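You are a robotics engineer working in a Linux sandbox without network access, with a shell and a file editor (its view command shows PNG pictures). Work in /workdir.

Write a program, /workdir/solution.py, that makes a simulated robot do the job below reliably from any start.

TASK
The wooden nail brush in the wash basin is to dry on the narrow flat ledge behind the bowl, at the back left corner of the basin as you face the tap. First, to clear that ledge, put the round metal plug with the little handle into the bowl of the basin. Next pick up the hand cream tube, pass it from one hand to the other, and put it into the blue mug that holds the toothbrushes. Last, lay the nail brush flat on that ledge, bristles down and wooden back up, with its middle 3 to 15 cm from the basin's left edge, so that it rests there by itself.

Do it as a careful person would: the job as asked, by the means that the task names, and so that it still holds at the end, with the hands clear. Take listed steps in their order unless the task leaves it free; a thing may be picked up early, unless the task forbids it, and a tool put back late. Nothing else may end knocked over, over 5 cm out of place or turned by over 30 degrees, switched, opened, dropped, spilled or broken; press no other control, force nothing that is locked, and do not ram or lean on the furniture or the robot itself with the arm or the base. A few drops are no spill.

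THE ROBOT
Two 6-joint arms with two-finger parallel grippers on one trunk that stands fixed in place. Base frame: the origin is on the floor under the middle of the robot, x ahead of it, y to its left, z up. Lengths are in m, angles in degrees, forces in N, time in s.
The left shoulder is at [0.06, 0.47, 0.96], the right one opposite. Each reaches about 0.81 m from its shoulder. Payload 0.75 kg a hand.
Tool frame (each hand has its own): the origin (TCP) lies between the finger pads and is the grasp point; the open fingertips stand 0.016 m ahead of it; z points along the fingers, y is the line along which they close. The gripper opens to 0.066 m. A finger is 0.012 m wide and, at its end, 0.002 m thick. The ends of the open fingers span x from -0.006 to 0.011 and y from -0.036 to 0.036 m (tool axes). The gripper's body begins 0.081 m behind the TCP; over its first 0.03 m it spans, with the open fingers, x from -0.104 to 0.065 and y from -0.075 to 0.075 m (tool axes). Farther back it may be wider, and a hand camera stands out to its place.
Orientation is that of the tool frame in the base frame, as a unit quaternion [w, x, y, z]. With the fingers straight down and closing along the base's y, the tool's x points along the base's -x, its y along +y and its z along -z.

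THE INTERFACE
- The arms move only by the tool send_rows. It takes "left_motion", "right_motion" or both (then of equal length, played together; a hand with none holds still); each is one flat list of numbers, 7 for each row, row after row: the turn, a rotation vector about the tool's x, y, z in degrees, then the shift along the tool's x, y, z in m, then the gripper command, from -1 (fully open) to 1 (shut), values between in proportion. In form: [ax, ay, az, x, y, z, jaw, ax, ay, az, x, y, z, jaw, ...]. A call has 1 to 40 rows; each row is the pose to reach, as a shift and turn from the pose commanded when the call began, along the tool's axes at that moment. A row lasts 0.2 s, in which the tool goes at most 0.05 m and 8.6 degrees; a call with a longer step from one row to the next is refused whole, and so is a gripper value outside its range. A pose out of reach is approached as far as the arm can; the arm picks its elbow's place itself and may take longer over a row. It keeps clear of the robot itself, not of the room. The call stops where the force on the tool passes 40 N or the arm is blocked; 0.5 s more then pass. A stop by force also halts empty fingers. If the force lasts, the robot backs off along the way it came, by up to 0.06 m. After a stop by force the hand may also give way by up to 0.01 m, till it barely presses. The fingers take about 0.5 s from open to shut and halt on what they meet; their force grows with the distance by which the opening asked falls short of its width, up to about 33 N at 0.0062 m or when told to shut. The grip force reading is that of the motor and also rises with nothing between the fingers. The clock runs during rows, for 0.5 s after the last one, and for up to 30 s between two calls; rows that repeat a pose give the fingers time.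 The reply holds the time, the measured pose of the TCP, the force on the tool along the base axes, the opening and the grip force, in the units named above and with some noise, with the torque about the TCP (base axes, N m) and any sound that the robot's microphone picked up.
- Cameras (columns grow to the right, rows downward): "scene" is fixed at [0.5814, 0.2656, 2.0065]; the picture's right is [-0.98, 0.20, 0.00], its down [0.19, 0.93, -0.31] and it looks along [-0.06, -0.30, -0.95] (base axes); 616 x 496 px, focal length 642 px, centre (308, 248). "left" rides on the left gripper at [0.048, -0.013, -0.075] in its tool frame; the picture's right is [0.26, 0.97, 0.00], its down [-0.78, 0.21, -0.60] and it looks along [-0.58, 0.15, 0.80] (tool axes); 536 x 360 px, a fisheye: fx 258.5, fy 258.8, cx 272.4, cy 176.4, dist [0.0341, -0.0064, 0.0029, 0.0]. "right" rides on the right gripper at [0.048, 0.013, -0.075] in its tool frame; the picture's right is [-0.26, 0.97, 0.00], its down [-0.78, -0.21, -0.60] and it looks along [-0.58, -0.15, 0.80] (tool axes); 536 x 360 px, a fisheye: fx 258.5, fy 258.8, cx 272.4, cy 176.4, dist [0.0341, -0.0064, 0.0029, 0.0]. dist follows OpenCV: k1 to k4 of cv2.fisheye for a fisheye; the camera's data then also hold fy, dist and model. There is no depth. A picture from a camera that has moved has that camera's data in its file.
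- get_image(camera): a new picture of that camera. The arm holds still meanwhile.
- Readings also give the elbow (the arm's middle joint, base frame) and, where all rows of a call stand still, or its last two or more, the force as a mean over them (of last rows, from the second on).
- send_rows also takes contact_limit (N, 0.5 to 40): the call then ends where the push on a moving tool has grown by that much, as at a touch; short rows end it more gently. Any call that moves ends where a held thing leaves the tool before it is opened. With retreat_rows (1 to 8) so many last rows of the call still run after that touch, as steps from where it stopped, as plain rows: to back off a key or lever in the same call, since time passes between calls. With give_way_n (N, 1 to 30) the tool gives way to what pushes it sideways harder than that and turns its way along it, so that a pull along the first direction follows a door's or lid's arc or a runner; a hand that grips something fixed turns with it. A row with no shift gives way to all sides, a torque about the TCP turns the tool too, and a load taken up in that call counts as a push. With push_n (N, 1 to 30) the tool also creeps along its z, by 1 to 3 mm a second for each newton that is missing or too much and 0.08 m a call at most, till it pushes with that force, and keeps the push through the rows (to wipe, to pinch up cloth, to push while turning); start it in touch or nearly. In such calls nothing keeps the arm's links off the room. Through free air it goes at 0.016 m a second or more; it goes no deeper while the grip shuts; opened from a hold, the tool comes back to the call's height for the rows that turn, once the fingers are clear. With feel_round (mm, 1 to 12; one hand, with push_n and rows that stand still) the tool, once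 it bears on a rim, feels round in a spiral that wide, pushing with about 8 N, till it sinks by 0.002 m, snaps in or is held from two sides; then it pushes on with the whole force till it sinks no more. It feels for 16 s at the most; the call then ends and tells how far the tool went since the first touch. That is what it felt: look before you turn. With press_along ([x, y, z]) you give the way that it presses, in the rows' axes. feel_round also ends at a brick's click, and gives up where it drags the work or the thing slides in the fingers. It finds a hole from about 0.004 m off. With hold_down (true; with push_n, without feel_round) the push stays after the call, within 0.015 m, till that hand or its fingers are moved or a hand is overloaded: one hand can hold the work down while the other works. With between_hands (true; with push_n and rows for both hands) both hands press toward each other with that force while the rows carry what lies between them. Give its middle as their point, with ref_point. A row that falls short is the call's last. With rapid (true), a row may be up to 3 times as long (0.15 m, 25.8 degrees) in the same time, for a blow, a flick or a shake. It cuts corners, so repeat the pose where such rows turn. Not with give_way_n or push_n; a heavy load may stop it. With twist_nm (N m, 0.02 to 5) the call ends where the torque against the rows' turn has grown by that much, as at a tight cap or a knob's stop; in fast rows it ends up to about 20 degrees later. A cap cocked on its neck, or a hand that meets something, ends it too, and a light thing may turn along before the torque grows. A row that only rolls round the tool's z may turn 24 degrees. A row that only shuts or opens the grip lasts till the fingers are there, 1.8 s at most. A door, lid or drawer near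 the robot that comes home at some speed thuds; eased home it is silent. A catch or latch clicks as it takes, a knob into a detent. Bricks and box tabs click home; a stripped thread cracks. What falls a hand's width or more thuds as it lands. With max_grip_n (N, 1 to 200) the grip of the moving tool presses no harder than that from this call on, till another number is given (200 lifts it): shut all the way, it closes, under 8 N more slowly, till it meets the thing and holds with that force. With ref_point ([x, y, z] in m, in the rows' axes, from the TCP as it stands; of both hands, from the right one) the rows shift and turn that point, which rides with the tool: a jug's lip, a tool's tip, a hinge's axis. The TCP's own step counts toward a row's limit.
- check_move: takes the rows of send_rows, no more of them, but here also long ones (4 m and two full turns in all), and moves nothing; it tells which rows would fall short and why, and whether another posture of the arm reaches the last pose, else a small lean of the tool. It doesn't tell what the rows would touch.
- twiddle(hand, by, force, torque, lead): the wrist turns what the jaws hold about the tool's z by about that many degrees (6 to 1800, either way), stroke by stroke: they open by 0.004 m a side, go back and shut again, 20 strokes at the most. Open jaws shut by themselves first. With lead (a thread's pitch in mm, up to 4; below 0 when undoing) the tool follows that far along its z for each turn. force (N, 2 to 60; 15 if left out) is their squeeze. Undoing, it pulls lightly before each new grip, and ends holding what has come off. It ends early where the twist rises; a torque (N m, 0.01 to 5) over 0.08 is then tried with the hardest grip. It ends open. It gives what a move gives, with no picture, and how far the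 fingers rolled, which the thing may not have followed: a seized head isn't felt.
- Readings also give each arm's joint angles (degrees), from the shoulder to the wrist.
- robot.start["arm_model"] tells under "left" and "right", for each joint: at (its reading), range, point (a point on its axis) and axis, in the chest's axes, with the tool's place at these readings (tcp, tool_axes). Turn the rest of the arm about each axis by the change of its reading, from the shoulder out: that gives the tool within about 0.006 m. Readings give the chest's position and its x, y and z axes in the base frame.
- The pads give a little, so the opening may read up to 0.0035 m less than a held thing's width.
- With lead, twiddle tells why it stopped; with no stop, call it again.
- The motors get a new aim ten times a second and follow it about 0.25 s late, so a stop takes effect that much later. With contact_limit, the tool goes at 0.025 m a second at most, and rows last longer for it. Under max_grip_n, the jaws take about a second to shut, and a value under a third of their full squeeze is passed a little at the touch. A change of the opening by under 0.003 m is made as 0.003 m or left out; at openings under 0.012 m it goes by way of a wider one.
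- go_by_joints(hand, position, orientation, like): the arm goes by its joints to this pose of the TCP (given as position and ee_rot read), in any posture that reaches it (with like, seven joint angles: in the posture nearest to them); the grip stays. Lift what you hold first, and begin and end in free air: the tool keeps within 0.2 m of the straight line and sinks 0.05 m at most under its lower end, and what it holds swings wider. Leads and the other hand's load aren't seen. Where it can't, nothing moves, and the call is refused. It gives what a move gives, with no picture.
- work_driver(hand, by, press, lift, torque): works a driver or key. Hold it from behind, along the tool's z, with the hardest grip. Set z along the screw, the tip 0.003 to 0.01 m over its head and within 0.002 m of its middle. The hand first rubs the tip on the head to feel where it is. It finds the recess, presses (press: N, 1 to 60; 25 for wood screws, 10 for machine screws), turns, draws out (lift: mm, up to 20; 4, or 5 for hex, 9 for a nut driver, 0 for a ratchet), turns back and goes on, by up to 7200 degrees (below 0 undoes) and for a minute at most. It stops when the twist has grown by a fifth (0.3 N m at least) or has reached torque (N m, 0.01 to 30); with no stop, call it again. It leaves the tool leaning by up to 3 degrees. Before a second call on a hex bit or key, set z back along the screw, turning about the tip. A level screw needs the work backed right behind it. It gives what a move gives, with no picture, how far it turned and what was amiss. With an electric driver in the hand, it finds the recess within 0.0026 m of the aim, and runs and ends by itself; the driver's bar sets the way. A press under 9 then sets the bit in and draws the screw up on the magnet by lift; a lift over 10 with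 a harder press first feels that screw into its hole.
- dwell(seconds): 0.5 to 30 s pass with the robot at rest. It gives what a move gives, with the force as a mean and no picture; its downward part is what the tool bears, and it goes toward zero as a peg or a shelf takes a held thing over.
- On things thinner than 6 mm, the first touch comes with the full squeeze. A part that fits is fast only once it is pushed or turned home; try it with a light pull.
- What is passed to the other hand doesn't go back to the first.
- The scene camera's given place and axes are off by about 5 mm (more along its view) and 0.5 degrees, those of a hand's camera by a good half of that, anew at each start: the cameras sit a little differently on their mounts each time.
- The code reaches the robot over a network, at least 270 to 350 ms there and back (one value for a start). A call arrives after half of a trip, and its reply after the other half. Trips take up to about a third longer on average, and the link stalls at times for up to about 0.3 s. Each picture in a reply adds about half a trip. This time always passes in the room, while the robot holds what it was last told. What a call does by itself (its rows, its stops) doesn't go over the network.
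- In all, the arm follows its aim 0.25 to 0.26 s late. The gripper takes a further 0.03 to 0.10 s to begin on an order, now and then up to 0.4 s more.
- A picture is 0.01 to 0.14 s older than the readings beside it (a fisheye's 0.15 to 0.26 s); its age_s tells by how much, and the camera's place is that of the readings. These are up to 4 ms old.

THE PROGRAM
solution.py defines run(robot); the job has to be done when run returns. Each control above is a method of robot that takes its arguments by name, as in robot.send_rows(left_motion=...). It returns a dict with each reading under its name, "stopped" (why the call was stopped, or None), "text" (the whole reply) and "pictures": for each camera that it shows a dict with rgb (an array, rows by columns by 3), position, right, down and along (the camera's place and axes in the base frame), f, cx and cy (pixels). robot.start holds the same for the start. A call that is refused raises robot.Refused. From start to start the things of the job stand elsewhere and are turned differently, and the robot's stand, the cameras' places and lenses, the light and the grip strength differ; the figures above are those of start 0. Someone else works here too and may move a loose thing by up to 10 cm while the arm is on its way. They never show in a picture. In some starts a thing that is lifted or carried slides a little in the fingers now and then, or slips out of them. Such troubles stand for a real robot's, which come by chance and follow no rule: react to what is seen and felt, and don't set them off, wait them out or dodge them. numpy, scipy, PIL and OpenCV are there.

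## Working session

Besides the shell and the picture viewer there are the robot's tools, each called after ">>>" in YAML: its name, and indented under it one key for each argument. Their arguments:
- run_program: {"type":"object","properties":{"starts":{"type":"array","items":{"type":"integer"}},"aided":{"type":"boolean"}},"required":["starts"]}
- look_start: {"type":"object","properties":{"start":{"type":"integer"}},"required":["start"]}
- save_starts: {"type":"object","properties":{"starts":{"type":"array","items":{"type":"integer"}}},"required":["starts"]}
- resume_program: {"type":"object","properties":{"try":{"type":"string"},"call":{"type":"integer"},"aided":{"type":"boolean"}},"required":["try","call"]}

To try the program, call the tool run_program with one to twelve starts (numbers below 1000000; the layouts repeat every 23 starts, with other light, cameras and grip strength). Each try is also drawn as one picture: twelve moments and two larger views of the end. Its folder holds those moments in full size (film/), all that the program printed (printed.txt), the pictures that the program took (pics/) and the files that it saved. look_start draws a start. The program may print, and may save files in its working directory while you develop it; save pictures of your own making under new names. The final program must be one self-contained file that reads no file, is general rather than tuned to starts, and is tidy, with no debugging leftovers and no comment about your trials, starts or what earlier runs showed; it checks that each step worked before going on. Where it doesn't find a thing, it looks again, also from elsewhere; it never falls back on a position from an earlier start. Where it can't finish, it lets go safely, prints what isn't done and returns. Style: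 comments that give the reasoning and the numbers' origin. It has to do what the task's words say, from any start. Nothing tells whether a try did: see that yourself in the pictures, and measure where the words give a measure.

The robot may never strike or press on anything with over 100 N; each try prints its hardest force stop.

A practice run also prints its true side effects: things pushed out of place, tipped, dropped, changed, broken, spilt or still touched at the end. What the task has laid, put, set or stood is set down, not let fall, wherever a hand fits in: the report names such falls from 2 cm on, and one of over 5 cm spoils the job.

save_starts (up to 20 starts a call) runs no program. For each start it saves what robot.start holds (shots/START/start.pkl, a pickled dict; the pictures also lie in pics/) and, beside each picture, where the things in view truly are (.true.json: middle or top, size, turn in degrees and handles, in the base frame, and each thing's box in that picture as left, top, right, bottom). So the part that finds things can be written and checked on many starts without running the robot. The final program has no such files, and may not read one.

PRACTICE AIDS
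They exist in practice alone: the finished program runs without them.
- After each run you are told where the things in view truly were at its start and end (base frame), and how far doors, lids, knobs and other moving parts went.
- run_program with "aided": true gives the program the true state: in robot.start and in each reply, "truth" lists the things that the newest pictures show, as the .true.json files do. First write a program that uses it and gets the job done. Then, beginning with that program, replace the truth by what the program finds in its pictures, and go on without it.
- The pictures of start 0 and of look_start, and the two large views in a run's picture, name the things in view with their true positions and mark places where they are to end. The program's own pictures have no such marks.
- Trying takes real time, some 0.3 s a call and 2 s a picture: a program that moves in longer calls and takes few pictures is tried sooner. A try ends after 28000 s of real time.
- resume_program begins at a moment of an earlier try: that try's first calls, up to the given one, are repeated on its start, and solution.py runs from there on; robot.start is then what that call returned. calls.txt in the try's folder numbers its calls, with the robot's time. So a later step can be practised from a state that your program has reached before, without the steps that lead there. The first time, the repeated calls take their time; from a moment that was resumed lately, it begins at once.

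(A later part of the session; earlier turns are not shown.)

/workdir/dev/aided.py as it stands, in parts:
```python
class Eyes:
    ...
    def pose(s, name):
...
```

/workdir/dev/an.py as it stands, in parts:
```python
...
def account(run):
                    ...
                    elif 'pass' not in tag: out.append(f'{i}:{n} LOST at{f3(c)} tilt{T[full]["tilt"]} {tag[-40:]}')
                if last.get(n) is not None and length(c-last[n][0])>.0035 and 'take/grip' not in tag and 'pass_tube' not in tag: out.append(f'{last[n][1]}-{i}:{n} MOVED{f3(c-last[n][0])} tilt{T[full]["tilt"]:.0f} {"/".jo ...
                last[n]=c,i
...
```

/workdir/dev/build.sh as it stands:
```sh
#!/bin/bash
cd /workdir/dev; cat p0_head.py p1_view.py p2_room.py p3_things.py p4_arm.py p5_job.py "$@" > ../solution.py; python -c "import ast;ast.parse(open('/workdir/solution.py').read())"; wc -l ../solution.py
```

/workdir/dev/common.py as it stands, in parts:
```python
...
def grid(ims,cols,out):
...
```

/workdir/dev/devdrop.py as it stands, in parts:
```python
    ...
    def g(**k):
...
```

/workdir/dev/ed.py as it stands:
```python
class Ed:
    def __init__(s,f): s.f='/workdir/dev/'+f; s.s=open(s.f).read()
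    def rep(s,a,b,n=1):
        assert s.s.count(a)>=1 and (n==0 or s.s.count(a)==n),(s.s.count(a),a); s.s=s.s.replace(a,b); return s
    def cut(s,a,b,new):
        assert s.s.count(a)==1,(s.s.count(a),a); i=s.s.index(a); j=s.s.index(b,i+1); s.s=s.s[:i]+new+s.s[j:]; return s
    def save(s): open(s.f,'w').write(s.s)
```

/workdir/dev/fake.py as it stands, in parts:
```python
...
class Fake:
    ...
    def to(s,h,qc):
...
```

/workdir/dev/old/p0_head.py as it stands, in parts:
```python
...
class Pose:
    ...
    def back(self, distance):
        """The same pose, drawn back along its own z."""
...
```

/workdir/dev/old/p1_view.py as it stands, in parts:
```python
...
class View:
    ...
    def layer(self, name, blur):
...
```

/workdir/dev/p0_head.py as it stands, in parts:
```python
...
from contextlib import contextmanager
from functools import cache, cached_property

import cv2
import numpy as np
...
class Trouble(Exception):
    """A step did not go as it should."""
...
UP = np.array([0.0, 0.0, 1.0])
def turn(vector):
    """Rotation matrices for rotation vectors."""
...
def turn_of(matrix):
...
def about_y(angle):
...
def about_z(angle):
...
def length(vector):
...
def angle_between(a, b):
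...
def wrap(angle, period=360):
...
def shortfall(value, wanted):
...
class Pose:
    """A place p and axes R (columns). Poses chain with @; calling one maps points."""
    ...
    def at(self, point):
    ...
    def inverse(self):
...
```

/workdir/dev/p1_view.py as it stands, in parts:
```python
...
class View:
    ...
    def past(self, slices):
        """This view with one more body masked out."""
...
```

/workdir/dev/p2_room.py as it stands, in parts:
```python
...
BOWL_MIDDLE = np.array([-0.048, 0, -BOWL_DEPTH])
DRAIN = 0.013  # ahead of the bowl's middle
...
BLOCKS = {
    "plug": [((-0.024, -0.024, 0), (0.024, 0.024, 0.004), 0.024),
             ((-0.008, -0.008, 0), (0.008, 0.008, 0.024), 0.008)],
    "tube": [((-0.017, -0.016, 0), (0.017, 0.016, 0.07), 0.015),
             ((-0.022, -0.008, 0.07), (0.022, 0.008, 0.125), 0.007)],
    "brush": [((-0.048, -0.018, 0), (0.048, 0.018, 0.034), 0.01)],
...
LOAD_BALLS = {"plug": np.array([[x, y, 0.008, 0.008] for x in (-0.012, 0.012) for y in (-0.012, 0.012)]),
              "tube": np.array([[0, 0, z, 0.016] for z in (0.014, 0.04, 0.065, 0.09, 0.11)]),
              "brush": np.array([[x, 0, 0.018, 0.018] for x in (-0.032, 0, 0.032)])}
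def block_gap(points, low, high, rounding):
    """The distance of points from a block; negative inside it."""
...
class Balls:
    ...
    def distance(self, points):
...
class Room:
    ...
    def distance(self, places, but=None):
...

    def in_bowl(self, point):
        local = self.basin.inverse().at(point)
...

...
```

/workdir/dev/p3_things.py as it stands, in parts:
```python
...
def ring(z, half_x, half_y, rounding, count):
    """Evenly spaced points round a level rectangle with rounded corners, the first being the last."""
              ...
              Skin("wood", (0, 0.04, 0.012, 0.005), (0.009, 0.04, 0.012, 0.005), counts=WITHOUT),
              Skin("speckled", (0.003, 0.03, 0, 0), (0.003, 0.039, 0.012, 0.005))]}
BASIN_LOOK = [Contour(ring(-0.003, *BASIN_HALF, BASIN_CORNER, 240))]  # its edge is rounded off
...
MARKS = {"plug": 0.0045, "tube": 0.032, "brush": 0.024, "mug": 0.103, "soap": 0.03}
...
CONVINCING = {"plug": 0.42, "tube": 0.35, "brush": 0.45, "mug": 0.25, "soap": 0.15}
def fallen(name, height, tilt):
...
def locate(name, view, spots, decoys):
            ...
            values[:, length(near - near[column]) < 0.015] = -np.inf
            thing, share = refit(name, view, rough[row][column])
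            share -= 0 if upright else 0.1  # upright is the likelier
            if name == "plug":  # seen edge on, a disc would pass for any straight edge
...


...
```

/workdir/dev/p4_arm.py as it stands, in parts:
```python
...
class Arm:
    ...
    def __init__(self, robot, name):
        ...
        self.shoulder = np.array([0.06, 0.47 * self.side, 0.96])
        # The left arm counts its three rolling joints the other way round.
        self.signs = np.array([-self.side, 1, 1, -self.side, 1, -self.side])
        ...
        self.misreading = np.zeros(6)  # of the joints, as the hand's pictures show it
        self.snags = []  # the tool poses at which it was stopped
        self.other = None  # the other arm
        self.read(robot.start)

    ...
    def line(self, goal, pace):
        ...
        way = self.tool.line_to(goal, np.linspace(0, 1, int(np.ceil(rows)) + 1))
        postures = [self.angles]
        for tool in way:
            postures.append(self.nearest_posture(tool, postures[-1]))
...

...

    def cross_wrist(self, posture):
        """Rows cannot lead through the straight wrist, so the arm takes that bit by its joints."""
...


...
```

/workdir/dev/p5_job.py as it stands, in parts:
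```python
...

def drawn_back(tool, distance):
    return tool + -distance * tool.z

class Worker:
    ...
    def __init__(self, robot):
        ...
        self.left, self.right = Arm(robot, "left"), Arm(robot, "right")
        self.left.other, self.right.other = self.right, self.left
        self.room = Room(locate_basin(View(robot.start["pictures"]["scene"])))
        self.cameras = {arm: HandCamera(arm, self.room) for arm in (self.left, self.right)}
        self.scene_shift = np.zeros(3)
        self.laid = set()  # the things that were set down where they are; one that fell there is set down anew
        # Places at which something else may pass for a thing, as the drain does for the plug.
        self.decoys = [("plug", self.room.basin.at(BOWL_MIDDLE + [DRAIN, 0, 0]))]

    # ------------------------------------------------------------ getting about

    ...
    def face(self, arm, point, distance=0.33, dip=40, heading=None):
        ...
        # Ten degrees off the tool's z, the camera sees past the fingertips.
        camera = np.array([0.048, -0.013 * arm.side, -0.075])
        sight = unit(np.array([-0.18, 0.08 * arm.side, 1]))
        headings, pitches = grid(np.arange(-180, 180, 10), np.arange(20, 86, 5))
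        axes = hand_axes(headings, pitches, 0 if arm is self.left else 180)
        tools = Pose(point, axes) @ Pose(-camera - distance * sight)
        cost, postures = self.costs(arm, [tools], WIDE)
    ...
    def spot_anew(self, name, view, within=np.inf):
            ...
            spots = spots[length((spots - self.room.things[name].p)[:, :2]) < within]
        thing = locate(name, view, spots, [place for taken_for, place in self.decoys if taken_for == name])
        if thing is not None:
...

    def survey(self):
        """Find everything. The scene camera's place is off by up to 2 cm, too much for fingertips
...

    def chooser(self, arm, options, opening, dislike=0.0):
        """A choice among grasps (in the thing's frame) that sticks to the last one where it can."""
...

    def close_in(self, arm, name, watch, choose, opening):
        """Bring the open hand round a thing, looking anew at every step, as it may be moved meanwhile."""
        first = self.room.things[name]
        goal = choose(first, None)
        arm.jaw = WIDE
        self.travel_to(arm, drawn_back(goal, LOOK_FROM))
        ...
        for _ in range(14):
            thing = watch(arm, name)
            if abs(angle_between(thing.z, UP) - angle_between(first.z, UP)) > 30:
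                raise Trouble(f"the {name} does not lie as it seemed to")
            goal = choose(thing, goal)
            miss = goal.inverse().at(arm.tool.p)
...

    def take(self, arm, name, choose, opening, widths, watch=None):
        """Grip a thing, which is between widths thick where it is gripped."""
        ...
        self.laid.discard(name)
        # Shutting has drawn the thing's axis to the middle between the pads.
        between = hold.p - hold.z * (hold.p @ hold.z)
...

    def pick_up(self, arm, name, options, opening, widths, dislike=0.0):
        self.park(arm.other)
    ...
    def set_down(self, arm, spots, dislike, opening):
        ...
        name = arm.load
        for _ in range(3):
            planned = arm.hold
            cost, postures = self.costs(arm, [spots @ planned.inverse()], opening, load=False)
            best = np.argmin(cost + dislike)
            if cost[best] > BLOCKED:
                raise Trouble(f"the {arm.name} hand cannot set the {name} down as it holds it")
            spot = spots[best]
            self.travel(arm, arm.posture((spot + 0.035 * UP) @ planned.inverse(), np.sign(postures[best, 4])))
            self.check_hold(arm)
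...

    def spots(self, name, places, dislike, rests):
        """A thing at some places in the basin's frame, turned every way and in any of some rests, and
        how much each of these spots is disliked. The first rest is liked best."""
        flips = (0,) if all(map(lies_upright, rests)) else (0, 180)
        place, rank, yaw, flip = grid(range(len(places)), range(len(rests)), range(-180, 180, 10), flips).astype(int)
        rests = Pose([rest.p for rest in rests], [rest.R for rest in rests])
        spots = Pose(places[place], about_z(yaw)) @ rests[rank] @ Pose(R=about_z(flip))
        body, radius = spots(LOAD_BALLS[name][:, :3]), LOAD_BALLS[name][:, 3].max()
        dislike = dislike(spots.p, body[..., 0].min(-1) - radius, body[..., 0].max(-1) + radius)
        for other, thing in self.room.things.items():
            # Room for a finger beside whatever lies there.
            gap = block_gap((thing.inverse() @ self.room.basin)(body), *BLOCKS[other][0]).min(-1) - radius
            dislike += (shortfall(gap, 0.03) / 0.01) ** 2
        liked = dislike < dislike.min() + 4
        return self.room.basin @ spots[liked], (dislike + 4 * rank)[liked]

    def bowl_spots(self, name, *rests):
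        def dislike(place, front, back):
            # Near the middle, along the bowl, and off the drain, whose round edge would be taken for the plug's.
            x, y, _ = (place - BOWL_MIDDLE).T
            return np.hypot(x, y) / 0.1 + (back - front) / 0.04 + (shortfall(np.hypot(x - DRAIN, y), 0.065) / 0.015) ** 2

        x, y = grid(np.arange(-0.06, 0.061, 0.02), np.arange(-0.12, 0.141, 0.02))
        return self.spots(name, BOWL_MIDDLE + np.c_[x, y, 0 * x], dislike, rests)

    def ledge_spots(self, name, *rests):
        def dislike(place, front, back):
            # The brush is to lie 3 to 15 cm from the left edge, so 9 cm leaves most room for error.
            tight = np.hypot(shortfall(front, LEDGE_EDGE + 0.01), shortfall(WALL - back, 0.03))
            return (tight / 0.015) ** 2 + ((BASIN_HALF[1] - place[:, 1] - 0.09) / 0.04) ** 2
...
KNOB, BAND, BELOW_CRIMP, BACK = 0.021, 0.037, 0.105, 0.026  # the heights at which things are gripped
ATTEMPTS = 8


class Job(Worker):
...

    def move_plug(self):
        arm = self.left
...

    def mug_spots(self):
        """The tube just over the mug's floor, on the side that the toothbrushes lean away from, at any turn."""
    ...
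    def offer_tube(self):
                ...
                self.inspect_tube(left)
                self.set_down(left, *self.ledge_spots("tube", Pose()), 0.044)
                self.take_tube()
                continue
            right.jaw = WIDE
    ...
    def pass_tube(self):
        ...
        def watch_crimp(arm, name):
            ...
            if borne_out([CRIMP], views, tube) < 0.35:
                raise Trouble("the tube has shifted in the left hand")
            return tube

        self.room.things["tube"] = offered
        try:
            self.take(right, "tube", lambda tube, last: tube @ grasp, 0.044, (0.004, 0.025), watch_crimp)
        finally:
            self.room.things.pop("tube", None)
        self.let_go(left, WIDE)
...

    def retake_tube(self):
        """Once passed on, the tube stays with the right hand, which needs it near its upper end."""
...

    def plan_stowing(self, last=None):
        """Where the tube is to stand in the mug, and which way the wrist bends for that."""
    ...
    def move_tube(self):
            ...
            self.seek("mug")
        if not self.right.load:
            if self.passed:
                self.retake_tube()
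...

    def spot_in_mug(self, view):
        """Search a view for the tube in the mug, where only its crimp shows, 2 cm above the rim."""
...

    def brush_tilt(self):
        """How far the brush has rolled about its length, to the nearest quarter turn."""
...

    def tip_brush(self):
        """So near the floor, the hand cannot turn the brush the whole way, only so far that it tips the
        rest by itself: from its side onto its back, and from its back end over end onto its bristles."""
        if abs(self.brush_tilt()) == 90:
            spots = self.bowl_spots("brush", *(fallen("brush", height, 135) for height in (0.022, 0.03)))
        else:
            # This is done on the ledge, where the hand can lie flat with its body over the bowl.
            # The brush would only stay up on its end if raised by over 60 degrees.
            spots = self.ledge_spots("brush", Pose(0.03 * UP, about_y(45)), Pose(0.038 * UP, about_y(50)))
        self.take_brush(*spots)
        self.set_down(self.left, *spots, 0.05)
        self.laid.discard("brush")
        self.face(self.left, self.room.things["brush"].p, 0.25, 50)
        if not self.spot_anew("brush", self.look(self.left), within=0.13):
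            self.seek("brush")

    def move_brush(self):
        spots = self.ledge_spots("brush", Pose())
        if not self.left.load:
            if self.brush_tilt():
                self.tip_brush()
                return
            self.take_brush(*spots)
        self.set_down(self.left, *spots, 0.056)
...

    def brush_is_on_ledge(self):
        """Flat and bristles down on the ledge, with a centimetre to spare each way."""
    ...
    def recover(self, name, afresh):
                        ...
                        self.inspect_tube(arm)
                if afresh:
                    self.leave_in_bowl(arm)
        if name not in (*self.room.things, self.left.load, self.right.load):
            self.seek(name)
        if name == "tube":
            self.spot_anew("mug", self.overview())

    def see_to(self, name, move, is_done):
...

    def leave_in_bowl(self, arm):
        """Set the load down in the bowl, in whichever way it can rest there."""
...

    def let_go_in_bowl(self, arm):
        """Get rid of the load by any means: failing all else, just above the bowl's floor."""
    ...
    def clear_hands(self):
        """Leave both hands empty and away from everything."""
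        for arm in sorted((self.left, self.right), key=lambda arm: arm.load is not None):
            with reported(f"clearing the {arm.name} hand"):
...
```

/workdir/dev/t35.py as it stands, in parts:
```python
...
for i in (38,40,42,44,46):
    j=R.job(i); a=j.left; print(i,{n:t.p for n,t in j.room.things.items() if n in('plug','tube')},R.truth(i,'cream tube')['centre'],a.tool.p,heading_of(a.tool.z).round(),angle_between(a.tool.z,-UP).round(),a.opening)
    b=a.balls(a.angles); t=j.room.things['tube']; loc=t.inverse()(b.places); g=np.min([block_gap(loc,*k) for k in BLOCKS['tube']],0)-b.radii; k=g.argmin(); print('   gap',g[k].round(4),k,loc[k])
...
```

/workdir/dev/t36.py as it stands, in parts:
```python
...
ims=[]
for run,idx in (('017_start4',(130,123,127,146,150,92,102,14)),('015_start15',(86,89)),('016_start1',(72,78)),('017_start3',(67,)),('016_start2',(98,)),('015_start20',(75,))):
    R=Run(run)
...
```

View /tmp/a.png

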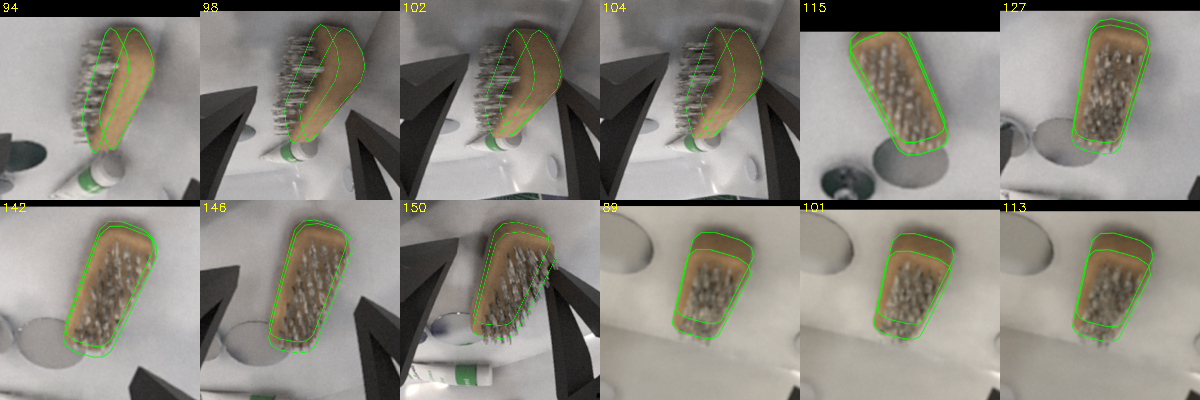

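```bash
cd /workdir/dev; export OMP_NUM_THREADS=1 OPENBLAS_NUM_THREADS=1; python - <<'E'
from ed import Ed
Ed('p3_things.py').rep('''(0.003, 0.039, 0.012, 0.005))]}''','''(0.003, 0.039, 0.012, 0.005), counts=(0.5, -1))]}''').save()
E
python lg.py 016_start2 17 23 | cut -c1-120; cat > t39.py <<'E'
from rv import *
from common import tr
R=Run('016_start2')
for i in (17,18,19,20,21,22):
    j=R.job(i); a=j.left; b=a.balls(a.angles); t=j.room.things['tube']; loc=t.inverse()(b.places); g=np.min([block_gap(loc,*k) for k in BLOCKS['tube']],0)-b.radii; k=g.argmin(); print(i,R.truth(i,'cream tube')['centre'],'gap',g[k].round(4),k,loc[k])
for d in sorted(glob.glob('/workdir/runs/01[3-6]_*')):
    R=Run(os.path.basename(d)); i=[i for i,(t,r) in enumerate(R.L) if 'move_plug' in t and t.endswith('take/grip')][0]-1; j=R.job(i)
    heading,pitch=grid(np.arange(-180,180,6),np.arange(25,56,5)); tools=j.room.things['plug']@grasps(KNOB,heading,pitch,0,.004)
    way=[drawn_back(tools,d) for d in (LOOK_FROM,.04,0)]
    c=j.costs(j.left,way,.046)[0].min(); t=j.room.things.pop('tube'); c2=j.costs(j.left,way,.046)[0].min(); j.room.things['tube']=t; j.room.things.pop('plug')
    heading,pitch,depth=grid(np.arange(-180,180,5),np.arange(45,71,5),(0,.007)); tools=t@grasps(BAND,heading,pitch,0,depth); c3=j.costs(j.left,[drawn_back(tools,d) for d in (LOOK_FROM,.04,0)],.052)[0].min()
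    print(R.name[2:].replace('_start',':'),'%.0f/%.0f t%.0f'%(c,c2,c3),end=' | ')
E
python t39.py
```

```text
17   img left move_plug/pick_up/take/close_in/watch
18 55.6 send l 4 [0.672 0.182 0.837] [ 27  48  75 -72   7  72] F [-7  3  6] w 0.0161 
19 57.5 send l 5 [0.672 0.182 0.859] [ 27  46  75 -56   9  55] F [ 5 -2 -9] w 0.0161 
20   img left move_plug/pick_up/check_hold/check_hold
21 60.2 go_b l 0 [0.538 0.065 0.816] [ 41  43  82 -16  13  10] F [ 13 -13 -10] w 0.0161 
22 69.1 send l 40 [ 0.439 -0.097  0.759] [  52   60   68   88   14 -103] F [-6 11 10] w 0.0161 
17 [0.66, 0.133, 0.874] gap 0.0141 7 [ 0.023 -0.029  0.02 ]
18 [0.66, 0.133, 0.874] gap 0.0218 10 [ 0.058 -0.016  0.043]
19 [0.66, 0.133, 0.874] gap 0.0197 10 [ 0.06  -0.016  0.064]
20 [0.66, 0.133, 0.874] gap 0.0198 10 [ 0.06  -0.016  0.064]
21 [0.656, 0.11, 0.874] gap 0.0963 4 [0.103 0.086 0.026]
22 [0.656, 0.11, 0.874] gap 0.1965 26 [ 0.104  0.205 -0.021]
3:0 0/0 t0 | 3:11 0/0 t2 | 3:14 0/0 t0 | 3:17 0/0 t0 | 4:1 0/0 t11 | 4:10 0/0 t1 | 4:12 82/1 t0 | 4:2 2/0 t0 | 4:3 1/0 t0 | 4:4 0/0 t0 | 4:5 16/0 t0 | 4:6 0/0 t1 | 4:8 0/0 t0 | 4:9 1/0 t1 | 5:13 6/0 t0 | 5:15 0/0 t0 | 5:16 0/0 t1 | 5:18 0/0 t0 | 5:19 0/0 t1 | 5:20 0/0 t3 | 5:21 0/0 t0 | 5:22 4/0 t0 | 5:3 1/0 t0 | 5:6 0/0 t0 | 6:1 0/0 t5 | 6:15 0/0 t0 | 6:2 4/0 t0 | 
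```

```bash
cd /workdir/dev; mkdir -p bak6; cp p?_*.py bak6/; export OMP_NUM_THREADS=1 OPENBLAS_NUM_THREADS=1
python - <<'E'
from ed import Ed
Ed('p0_head.py').rep('''from functools import cache, cached_property
''','''from functools import cache, cached_property
from typing import NamedTuple
''').save()
Ed('p4_arm.py').cut('''        postures = [self.angles]
        for corner in corners:''','''    def cross_wrist(''','''        run = [self.angles]
        for corner in corners:
            dense = self.forward(np.linspace(run[-1], corner, 21))
            rows = max(length(np.diff(dense.p, axis=0)).sum() / 0.02, np.abs(corner - run[-1]).sum() / 7, 1)
            postures = np.linspace(run[-1], corner, int(np.ceil(rows)) + 1)
            straight = np.abs(postures[:, 4]) < STRAIGHT_WRIST
            for row in range(1, len(postures)):
                if not straight[row - 1:row + 1].any():
                    run.append(postures[row])
                elif not straight[row] or row == len(postures) - 1:
                    self.play_rows(run)
                    self.cross_wrist(postures[row])
                    run = [postures[row]]
        self.play_rows(run)

''').rep('''        self.snags = []  # the tool poses at which it was stopped
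''','''        self.snags = []  # the tool poses at which it came to grief
''').rep('''        # The left arm counts''','''        self.camera = np.array([0.048, -0.013 * self.side, -0.075])  # in the tool frame
        # The left arm counts''').save()
Ed('p3_things.py').rep('''            thing, share = refit(name, view, rough[row][column])
''','''            guess = rough[row][column]
            thing, share = refit(name, view, guess)
            if angle_between(thing.z, guess.z) > 22 or abs(thing.p[2] - guess.p[2]) > 0.025:
                continue  # it could not rest like that
''').save()
E
grep -n "def cut" -A8 ed.py; grep -n "def swing" -A28 p4_arm.py | tail -14
```

```text
5:    def cut(s,a,b,new):
6-        assert s.s.count(a)==1,(s.s.count(a),a); i=s.s.index(a); j=s.s.index(b,i+1); s.s=s.s[:i]+new+s.s[j:]; return s
7-    def save(s): open(s.f,'w').write(s.s)
193-        self.play_rows(run)
194-
195-    def cross_wrist(self, posture):
196-        """Rows cannot lead through the straight wrist, so the arm takes that bit by its joints."""
197-        aim = self.forward(self.aim_for(posture, posture - self.angles))
198-        x, y, z, w = Rotation.from_matrix(aim.R).as_quat().tolist()
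199-        self.call("go_by_joints", hand=self.name, position=aim.p.tolist(), orientation=[w, x, y, z],
200-                  like=np.insert(self.signs * posture, 2, 0).tolist())
201-
202-
203-# ---------------------------------------------------------------- cameras
204-
205-class HandCamera:
206-    """An arm's camera. Its pictures also show how it sits on its mount and how the arm misreads."""
```

```bash
cd /workdir/dev; export OMP_NUM_THREADS=1 OPENBLAS_NUM_THREADS=1; python - <<'E'
from ed import Ed
e=Ed('p5_job.py')
e.rep('''def drawn_back(tool, distance):''','''class Grip(NamedTuple):
    """Ways to take a thing."""
    tools: Pose  # in the thing's frame
    dislike: np.ndarray  # for each of them
    opening: float  # with which the hand comes
    widths: tuple  # the least and the most that the thing can measure between the shut fingers


class Spots(NamedTuple):
    """Ways to set a thing down."""
    poses: Pose
    dislike: np.ndarray


def drawn_back(tool, distance):''')
e.rep('''        self.left.other, self.right.other = self.right, self.left
''','''        self.left.other, self.right.other = self.right, self.left
        self.arms = self.left, self.right
''').rep('''for arm in (self.left, self.right)}''','''for arm in self.arms}''')
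e.cut('''        # Places at which something else may pass''','''    # ------------------------------------------------------------ getting about''','''        self.seen_from = {}  # for each thing, the place of the camera that last showed it
        # What else may pass for a thing: its name, the place, and from where it does so (None: anywhere).
        self.decoys = [("plug", self.room.basin.at(BOWL_MIDDLE + [DRAIN, 0, 0]), None)]

''')
e.rep('''        camera = np.array([0.048, -0.013 * arm.side, -0.075])
''','').rep('''Pose(-camera - distance * sight)''','''Pose(-arm.camera - distance * sight)''')
e.cut('''        thing = locate(name, view, spots, [place''','''    def survey(self):''','''        thing = locate(name, view, spots, [place for taken_for, place, eye in self.decoys
                                           if taken_for == name and (eye is None or length(eye - view.camera.p) < 0.05)])
        if thing is not None:
            self.room.things[name], self.seen_from[name] = thing, view.camera.p
        return thing is not None

    def seek(self, name):
        if not any(self.spot_anew(name, view) for view in self.lookouts()):
            self.decoys = []  # it may be at one of these after all
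            raise Trouble(f"the {name} is nowhere to be seen")

    def follow(self, name, view):
        """Bring a thing's pose up to date; False if the view does not show it."""
        last = self.room.things[name]
        thing, share = refit(name, self.room.past_others(name, view), last)
        # Less proof will do for a thing that shows exactly where it is expected.
        if share < CONVINCING[name] * (0.7 if length(thing.p - last.p) < 0.005 else 1):
            return self.spot_anew(name, view, within=0.13)  # someone may move it by 0.1
        self.room.things[name], self.seen_from[name] = thing, view.camera.p
        return True

    def rule_out(self, name):
        self.decoys.append((name, self.room.mark(name), self.seen_from[name]))
        del self.room.things[name]

    def watch(self, arm, name):
        view = self.look(arm)
        if not self.follow(name, view):
            self.rule_out(name)
            raise Trouble(f"the {name} is no longer where it was")
        if name == "plug" and "tube" in self.room.things and length(self.room.mark("tube") - arm.tool.p) < 0.25:
            self.follow("tube", view)  # it stands right beside the hand's way, and tips easily
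        return self.room.things[name]

''')
e.cut('''    def chooser(self, arm''','''    def close_in(self''','''    def grasp_costs(self, arm, name, grip):
        """How awkward each of the ways to take a thing is, as it now lies."""
        tools = self.room.things[name] @ grip.tools
        way = [drawn_back(tools, distance) for distance in (LOOK_FROM, 0.04, 0)]
        # On the way in, nothing should come between the camera and the thing.
        mark = self.room.mark(name)
        rays = mark + np.multiply.outer(np.linspace(0.3, 1, 8), [pose.at(arm.camera) - mark for pose in way])
        hidden = shortfall(self.room.distance(rays, but=name).min((0, 1)), 0.004) / 0.005
        return self.costs(arm, way, grip.opening)[0] + np.minimum(hidden ** 2, 8) + grip.dislike

    def judge(self, arm, name, grip, spots):
        """A function that gives grasp_costs, together with those of then setting the thing on one of the spots."""
        @cache
        def later(way):
            some = np.random.default_rng(0).permutation(len(spots.dislike))[:500]
            cost = self.costs(arm, [spots.poses[some] @ grip.tools[way]], grip.opening)[0] + spots.dislike[some]
            return min(cost.min() - spots.dislike.min(), BLOCKED)

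        def costs():
            cost = self.grasp_costs(arm, name, grip)
            if spots is None or cost.min() > OUT_OF_REACH:
                return cost
            return cost + [later(way) if cost[way] < cost.min() + 15 else BLOCKED for way in range(len(cost))]
        return costs

''')
e.rep('''        first = self.room.things[name]
        goal = choose(first, None)
''','''        first = self.room.things[name]
        goal = choose(None)
''').rep('''            thing = watch(arm, name)
            if abs(''','''            thing = watch(arm, name)
            if abs(''').rep('''goal = choose(thing, goal)''','''goal = choose(goal)''')
e.cut('''    def take(self, arm, name, choose''','''        # Shutting has drawn''','''    def take(self, arm, name, watch, choose, opening, widths):
        """Grip a thing. watch looks where it is, and choose gives the tool's pose for that."""
        thing = self.close_in(arm, name, watch, choose, opening)
        hold = arm.tool.inverse() @ thing
        arm.grip(0)
        if not widths[0] < arm.opening < widths[1]:
            shut = arm.opening
            arm.grip(opening)
            if shut < EMPTY:
                self.rule_out(name)
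            raise Trouble(f"the {arm.name} hand shut to {shut:.3f} m, which is not the {name}")
        del self.room.things[name]
        self.laid.discard(name)
''')
e.cut('''    def pick_up(self, arm, name, options''','''        for _ in range(3):
            planned = arm.hold''','''    def pick_up(self, name, grip, arms, spots=None):
        """Lift a thing with the hand that suits best, also for the spots that it is to go to. Returns that hand."""
        judges = {arm: self.judge(arm, name, grip, spots) for arm in arms}
        foreseen = {arm: judges[arm]().min() for arm in arms}
        arm = min(arms, key=foreseen.get)
        tried = []

        def choose(last):
            tools, cost = self.room.things[name] @ grip.tools, judges[arm]()
            if cost.min() > min(foreseen[arm] + BLOCKED, OUT_OF_REACH):
                raise Trouble(f"the {arm.name} hand cannot get at the {name}")
            if last is not None:  # a change of mind costs a detour
                cost = cost + np.minimum(length(turn_of(tools.R @ last.R.T)) / 3, 4)
            tried[:] = [tools[np.argmin(cost)]]
            return tried[0]

        self.park(arm.other)
        try:
            self.take(arm, name, self.watch, choose, grip.opening, grip.widths)
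        except Trouble:
            arm.snags += tried
            raise
        arm.move(arm.tool + 0.025 * UP, pace=0.008)
        self.check_hold(arm)
        return arm

    def set_down(self, arm, spots):
        """Lower the load onto the best of some spots, let go and draw the hand back."""
        name, opening = arm.load, min(arm.opening + 0.021, WIDE)
''')
e.rep('''[spots @ planned.inverse()], opening, load=False)
            best = np.argmin(cost + dislike)''','''[spots.poses @ planned.inverse()], opening, load=False)
            best = np.argmin(cost + spots.dislike)''').rep('''            spot = spots[best]
            self.travel(arm, arm.posture((spot + 0.035''','''            spot = spots.poses[best]
            self.travel(arm, arm.posture((spot + 0.035''')
e.cut('''    def spots(self, name, places''','''    def ledge_spots(''','''    def spots(self, name, places, dislike, rests):
        """A thing at some places in the basin's frame, turned every way and in any of some rests, of
        which the first is liked best. dislike judges its place, and how far it reaches to and fro."""
        flips = (0,) if all(map(lies_upright, rests)) else (0, 180)
        place, rank, yaw, flip = grid(range(len(places)), range(len(rests)), range(-180, 180, 10), flips).astype(int)
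        rests = Pose([rest.p for rest in rests], [rest.R for rest in rests])
        poses = Pose(places[place], about_z(yaw)) @ rests[rank] @ Pose(R=about_z(flip))
        body, radius = poses(LOAD_BALLS[name][:, :3]), LOAD_BALLS[name][:, 3].max()
        dislike = dislike(poses.p, body[..., 0].min(-1) - radius, body[..., 0].max(-1) + radius)
        for other, thing in self.room.things.items():
            if other != name:  # room for a finger beside whatever lies there
                gap = block_gap((thing.inverse() @ self.room.basin)(body), *BLOCKS[other][0]).min(-1) - radius
                dislike += (shortfall(gap, 0.03) / 0.01) ** 2
        liked = dislike < dislike.min() + 4
        return Spots(self.room.basin @ poses[liked], (dislike + 12 * np.minimum(rank, 1))[liked])

    def bowl_spots(self, name, *rests, taker=None):
        """Near the middle, along the bowl, and off the drain, whose round edge would be taken for the
        plug's. Also where the arm that is to take the thing from there need not stretch."""
        def dislike(place, front, back):
            x, y, _ = (place - BOWL_MIDDLE).T
            drain = shortfall(np.hypot(x - DRAIN, y), 0.065)
            stretch = shortfall(0.6, length((self.room.basin(place) - taker.shoulder)[:, :2])) if taker else 0
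            return np.hypot(x, y) / 0.1 + (back - front) / 0.04 + (drain / 0.015) ** 2 + (stretch / 0.025) ** 2

        x, y = grid(np.arange(-0.06, 0.061, 0.02), np.arange(-0.14, 0.141, 0.02))
        return self.spots(name, BOWL_MIDDLE + np.c_[x, y, 0 * x], dislike, rests)

''')
# ---- the job
e.cut('''ATTEMPTS = 8
''','''    def mug_spots(self):''','''ATTEMPTS = 10


def plug_grip(plug):
    if lies_upright(plug):
        heading, pitch = grid(np.arange(-180, 180, 6), np.arange(25, 56, 5))
        return Grip(grasps(KNOB, heading, pitch, 0, 0.004), 0, 0.046, (0.004, 0.022))
    # Tipped over, it has its knob underneath, so it is taken across its disc.
    heading, pitch, roll = grid(np.arange(-180, 180, 15), np.arange(110, 171, 15), (0, 180))
    return Grip(grasps(0.002, heading, pitch, roll, -0.004), 0, WIDE, (0.04, 0.052))


def band_grip(tube):
    """Low on the tube, which leaves the crimp for the other hand."""
    if not lies_upright(tube):
        heading, pitch, depth = grid(np.arange(-180, 180, 10), np.arange(55, 106, 5), (-0.003, -0.008))
        return Grip(grasps(BAND, heading, pitch, 0, depth), -depth / 0.005, 0.054, (0.02, 0.04))
    heading, pitch, depth = grid(np.arange(-180, 180, 5), np.arange(45, 71, 5), (0, 0.007))
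    # The other hand will come along the crimp. If that points across this hand, it has to come
    # askew to miss this one, the less so the flatter this one lies.
    across = shortfall(54 + 1.45 * (pitch - 55), np.abs(wrap(heading, 180))) / 15
    return Grip(grasps(BAND, heading, pitch, 0, depth), across ** 2 + depth / 0.01, 0.052, (0.02, 0.04))


def crimp_grip(pitches):
    """Along the crimp and with the camera on top, which is how the right hand gets it into the mug."""
    return Grip(grasps(BELOW_CRIMP, *grid((0, 180), pitches), 180), 0, 0.044, (0.004, 0.025))


def roll_of(brush):
    """How far the brush has rolled about its length, to the nearest quarter turn."""
    return 90 * round(np.arctan2(brush.y[2], brush.z[2]) / (np.pi / 2))


def brush_grip(brush):
    """From above and along the brush, however it lies. To be turned over, it may be taken near its
    end. Near the bowl's side, the hand has to lean away from that and to grip less deeply."""
    roll = roll_of(brush)
    heading, pitch, offset, depth, lean = grid((0, 180), np.arange(15, 61, 5), (0, 0.022) if roll else (0,),
                                               (0.002, -0.004), np.arange(-30, 31, 10))
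    tools = grasps(0.018 if roll else BACK, heading, pitch, 0, depth, lean - roll)
    tools += np.outer(offset * np.cos(np.radians(heading)), [-1, 0, 0])
    return Grip(tools, (lean / 10) ** 2 + (depth < 0), 0.054, (0.028, 0.044))


GRIPS = {"plug": plug_grip, "tube": band_grip, "brush": brush_grip}


class Job(Worker):
    def __init__(self, robot):
        super().__init__(robot)
        self.passed = False
        self.blind_at = 0  # the opening at which the tube's band was last hidden from the right camera

    # ------------------------------------------------------------ any thing

    def grip_for(self, name):
        return GRIPS[name](self.room.things[name])

    def hands_for(self, name):
        """Once passed on, the tube stays with the right hand."""
        return (self.right,) if name == "tube" and self.passed else self.arms

    def aside_spots(self, name):
        """In the bowl, upright if the hand can do that, and handy for the step that is to follow."""
        if name == "plug":
            return self.bowl_spots(name, *RESTS[name])
        if not (name == "tube" and self.passed):
            return self.bowl_spots(name, *RESTS[name], taker=self.left)
        poses, dislike = self.bowl_spots(name, *RESTS[name], taker=self.right)
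        retaking = [self.costs(self.right, [poses @ tool], 0.044, load=False)[0] for tool in crimp_grip([68]).tools]
        return Spots(poses, dislike + np.minimum(np.min(retaking, 0), 10))

    def in_the_way(self, name, grip, arms):
        """What has to be put aside before these hands can take a thing: another, the thing itself, or None."""
        def cost(arms):
            return min(self.grasp_costs(arm, name, grip).min() for arm in arms)

        worthwhile = cost(arms) - 20  # five balls' worth of touching
        if worthwhile < 0:
            return None
        for other in [other for other in GRIPS if other != name and other in self.room.things]:
            thing = self.room.things.pop(other)
            without = cost(arms)
            self.room.things[other] = thing
            if without < worthwhile:
                return other
        return name if cost(self.hands_for(name)) < worthwhile else None

    def fetch(self, name, grip, arms, spots=None):
        """The hand that holds a thing; if none does, one of these picks it up."""
        for arm in self.arms:
            if arm.load == name:
                return arm
        other = self.in_the_way(name, grip, arms)
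        if other:
            aside = self.aside_spots(other)
            self.set_down(self.pick_up(other, self.grip_for(other), self.hands_for(other), aside), aside)
            raise Trouble(f"the {other} had to be put aside first")
        return self.pick_up(name, grip, arms, spots)

    def carry(self, name, spots, arms):
        """Bring a thing to one of the spots, and see that it stays there. Returns the hand that did so."""
        arm = self.fetch(name, name in self.room.things and self.grip_for(name), arms, spots)
        self.set_down(arm, spots)
        return arm

    # ------------------------------------------------------------ the plug

    def move_plug(self):
        self.watch(self.carry("plug", self.aside_spots("plug"), self.arms), "plug")

    def plug_is_in_bowl(self):
        return "plug" in self.laid and self.room.in_bowl(self.room.things["plug"].p)

    # ------------------------------------------------------------ the tube

''')
e.rep('''                self.set_down(left, *self.ledge_spots("tube", Pose()), 0.044)
                self.take_tube()
''','''                self.set_down(left, self.ledge_spots("tube", Pose()))
                self.pick_up("tube", self.grip_for("tube"), (left,))
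''')
e.rep('''                raise Trouble("the tube has shifted in the left hand")
            return tube

        self.room.things["tube"] = offered
        try:
            self.take(right, "tube", lambda tube, last: tube @ grasp, 0.044, (0.004, 0.025), watch_crimp)
''','''                raise Trouble("the tube has shifted in the left hand")
            self.room.things[name], self.seen_from[name] = tube, views[0].camera.p
            return tube

        self.room.things["tube"] = offered
        try:
            self.take(right, "tube", watch_crimp, lambda last: self.room.things["tube"] @ grasp, 0.044, (0.004, 0.025))
''')
e.cut('''    def retake_tube(self):''','''    def plan_stowing(''','')
e.cut('''        if not self.right.load:
            if self.passed:''','''    def spot_in_mug(''','''        if "tube" in self.room.things and not lies_upright(self.room.things["tube"]):
            # It has fallen over. Stood up again, it can be taken as usual.
            self.watch(self.carry("tube", self.aside_spots("tube"), self.hands_for("tube")), "tube")
            return
        if self.passed:
            self.fetch("tube", crimp_grip(np.arange(56, 85, 4)), (self.right,))
        else:
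            self.fetch("tube", band_grip(Pose()), (self.left,))
            self.pass_tube()
        self.stow_tube()

''')
e.cut('''    def brush_tilt(self):''','''    def brush_is_on_ledge(''','''    def tip_brush(self):
        """So near the floor, the hand cannot turn the brush the whole way, only so far that it tips the
        rest by itself: from its side onto its back, and from its back end over end onto its bristles."""
        if abs(roll_of(self.room.things["brush"])) == 90:
            leaning = (fallen("brush", height, 135) for height in (0.022, 0.03))
            arm = self.carry("brush", self.bowl_spots("brush", *leaning, taker=self.left), self.arms)
        else:
            # This is done on the ledge, where the hand can lie flat with its body over the bowl.
            # The brush would only stay up on its end if raised by over 60 degrees.
            leaning = Pose(0.03 * UP, about_y(45)), Pose(0.038 * UP, about_y(50))
            arm = self.carry("brush", self.ledge_spots("brush", *leaning), (self.left,))
        self.laid.discard("brush")
        self.park(arm)
        del self.room.things["brush"]
        self.seek("brush")

    def move_brush(self):
        if "brush" in self.room.things and roll_of(self.room.things["brush"]):
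            self.tip_brush()
        else:
            self.watch(self.carry("brush", self.ledge_spots("brush", Pose()), (self.left,)), "brush")

''')
e.rep('''                if afresh:
                    self.leave_in_bowl(arm)
        if name not in (*self.room.things, self.left.load, self.right.load):
            self.seek(name)
        if name == "tube":
            self.spot_anew("mug", self.overview())
''','''                if afresh or arm.load != name:
                    self.set_down(arm, self.aside_spots(arm.load))
        if not (self.left.load or self.right.load):
            view = self.overview()
            for other in list(self.room.things):
                if other == "mug" or self.room.in_bowl(self.room.things[other].p):
                    self.follow(other, view)  # it may have been knocked aside
            if name not in self.room.things:
                self.seek(name)
''')
e.cut('''    def leave_in_bowl(self, arm):''','''    def let_go_in_bowl(''','').rep('''            self.leave_in_bowl(arm)
        if arm.load:''','''            self.set_down(arm, self.aside_spots(arm.load))
        if arm.load:''').rep('sorted((self.left, self.right), key','sorted(self.arms, key')
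e.save()
Ed('p2_room.py').rep('''    def in_bowl(self, point):''','''    def mark(self, name):
        return self.things[name].at(MARKS[name] * UP)

    def past_others(self, name, view):
        """A view with whatever stands close in front of a thing masked out."""
        mark = self.mark(name)
        for other, thing in self.things.items():
            if length(self.mark(other) - mark) < 0.12 and length(self.mark(other) - view.camera.p) < length(mark - view.camera.p):
                for low, high, rounding in BLOCKS[other]:
                    middle = np.add(low, high) * [0.5, 0.5, 0]
                    view = view.past(thing([middle + ring(z, *(high - middle)[:2], rounding, 12) for z in (low[2], high[2])]))
        return view

    def in_bowl(self, point):''').save()
E
./build.sh devwrap.py; ls t3*.py fake.py; cat t34.py | head -40
```

```text
1809 ../solution.py
fake.py
t3.py
t30.py
t31.py
t32.py
t33.py
t34.py
t35.py
t36.py
t37.py
t38.py
t39.py
"""plan test: tipping the brush"""
from rv import *
R=Run('015_start15')
J=Job.__new__(Job); A=R.arms(89); J.left,J.right=A['left'],A['right']; J.room=R.room(90); J.laid=set(); J.left.load=None
class Stop(Exception): pass
def clear(q,op): B=J.left.balls(q,op,load=False); return (J.room.distance(B.places)-B.radii).min()*1000
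def pick_up(arm,name,options,opening,widths,dislike):
    b=J.room.things[name]; tool=J.chooser(arm,options,opening,dislike)(b,None); q=arm.posture(tool,1)
    print('  pick pitch %.0f head %.0f camtop %d clear %.0f'%(angle_between(tool.z,-UP),heading_of(tool.z),tool.x[2]>0,clear(q,opening)),q.round(),end=''); arm.load,arm.hold=name,tool.inverse()@J.room.things.pop(name)
def set_down(arm,spots,dislike,opening):
    c,q=J.costs(arm,[spots@arm.hold.inverse()],opening,load=False); k=np.argmin(c+dislike); tool=arm.forward(q[k])
    print(' put cost %.1f+%.1f tilt %.0f pitch %.0f clear %.0f'%(c[k],dislike[k],angle_between(spots[k].z,UP),angle_between(tool.z,-UP),clear(q[k],opening)),spots[k].p,q[k].round(),end=''); arm.load=None; raise Stop
J.pick_up=pick_up; J.set_down=set_down
for by in (-.057,.143):
  for rest,x,y,yaw in ((2,.494,.07,0),(2,.46,.1,90),(2,.53,.15,60),(1,.48,.09,30),(1,.5,.12,100),(0,.52,.14,0)):
    J.room.basin=Pose([.515,by,.812]); J.room.things={'soap':Pose([.688,by+.088,.812]),'mug':Pose([.686,by-.215,.812]),'plug':Pose([.42,by-.02,.706])}
    J.room.things['brush']=Pose([x,by+y,.706],about_z(yaw))@RESTS['brush'][rest]; t=time.time(); print(by,rest,yaw,end='')
    try: J.move_brush()
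    except Stop: pass
    print(' %.1fs'%(time.time()-t))
```

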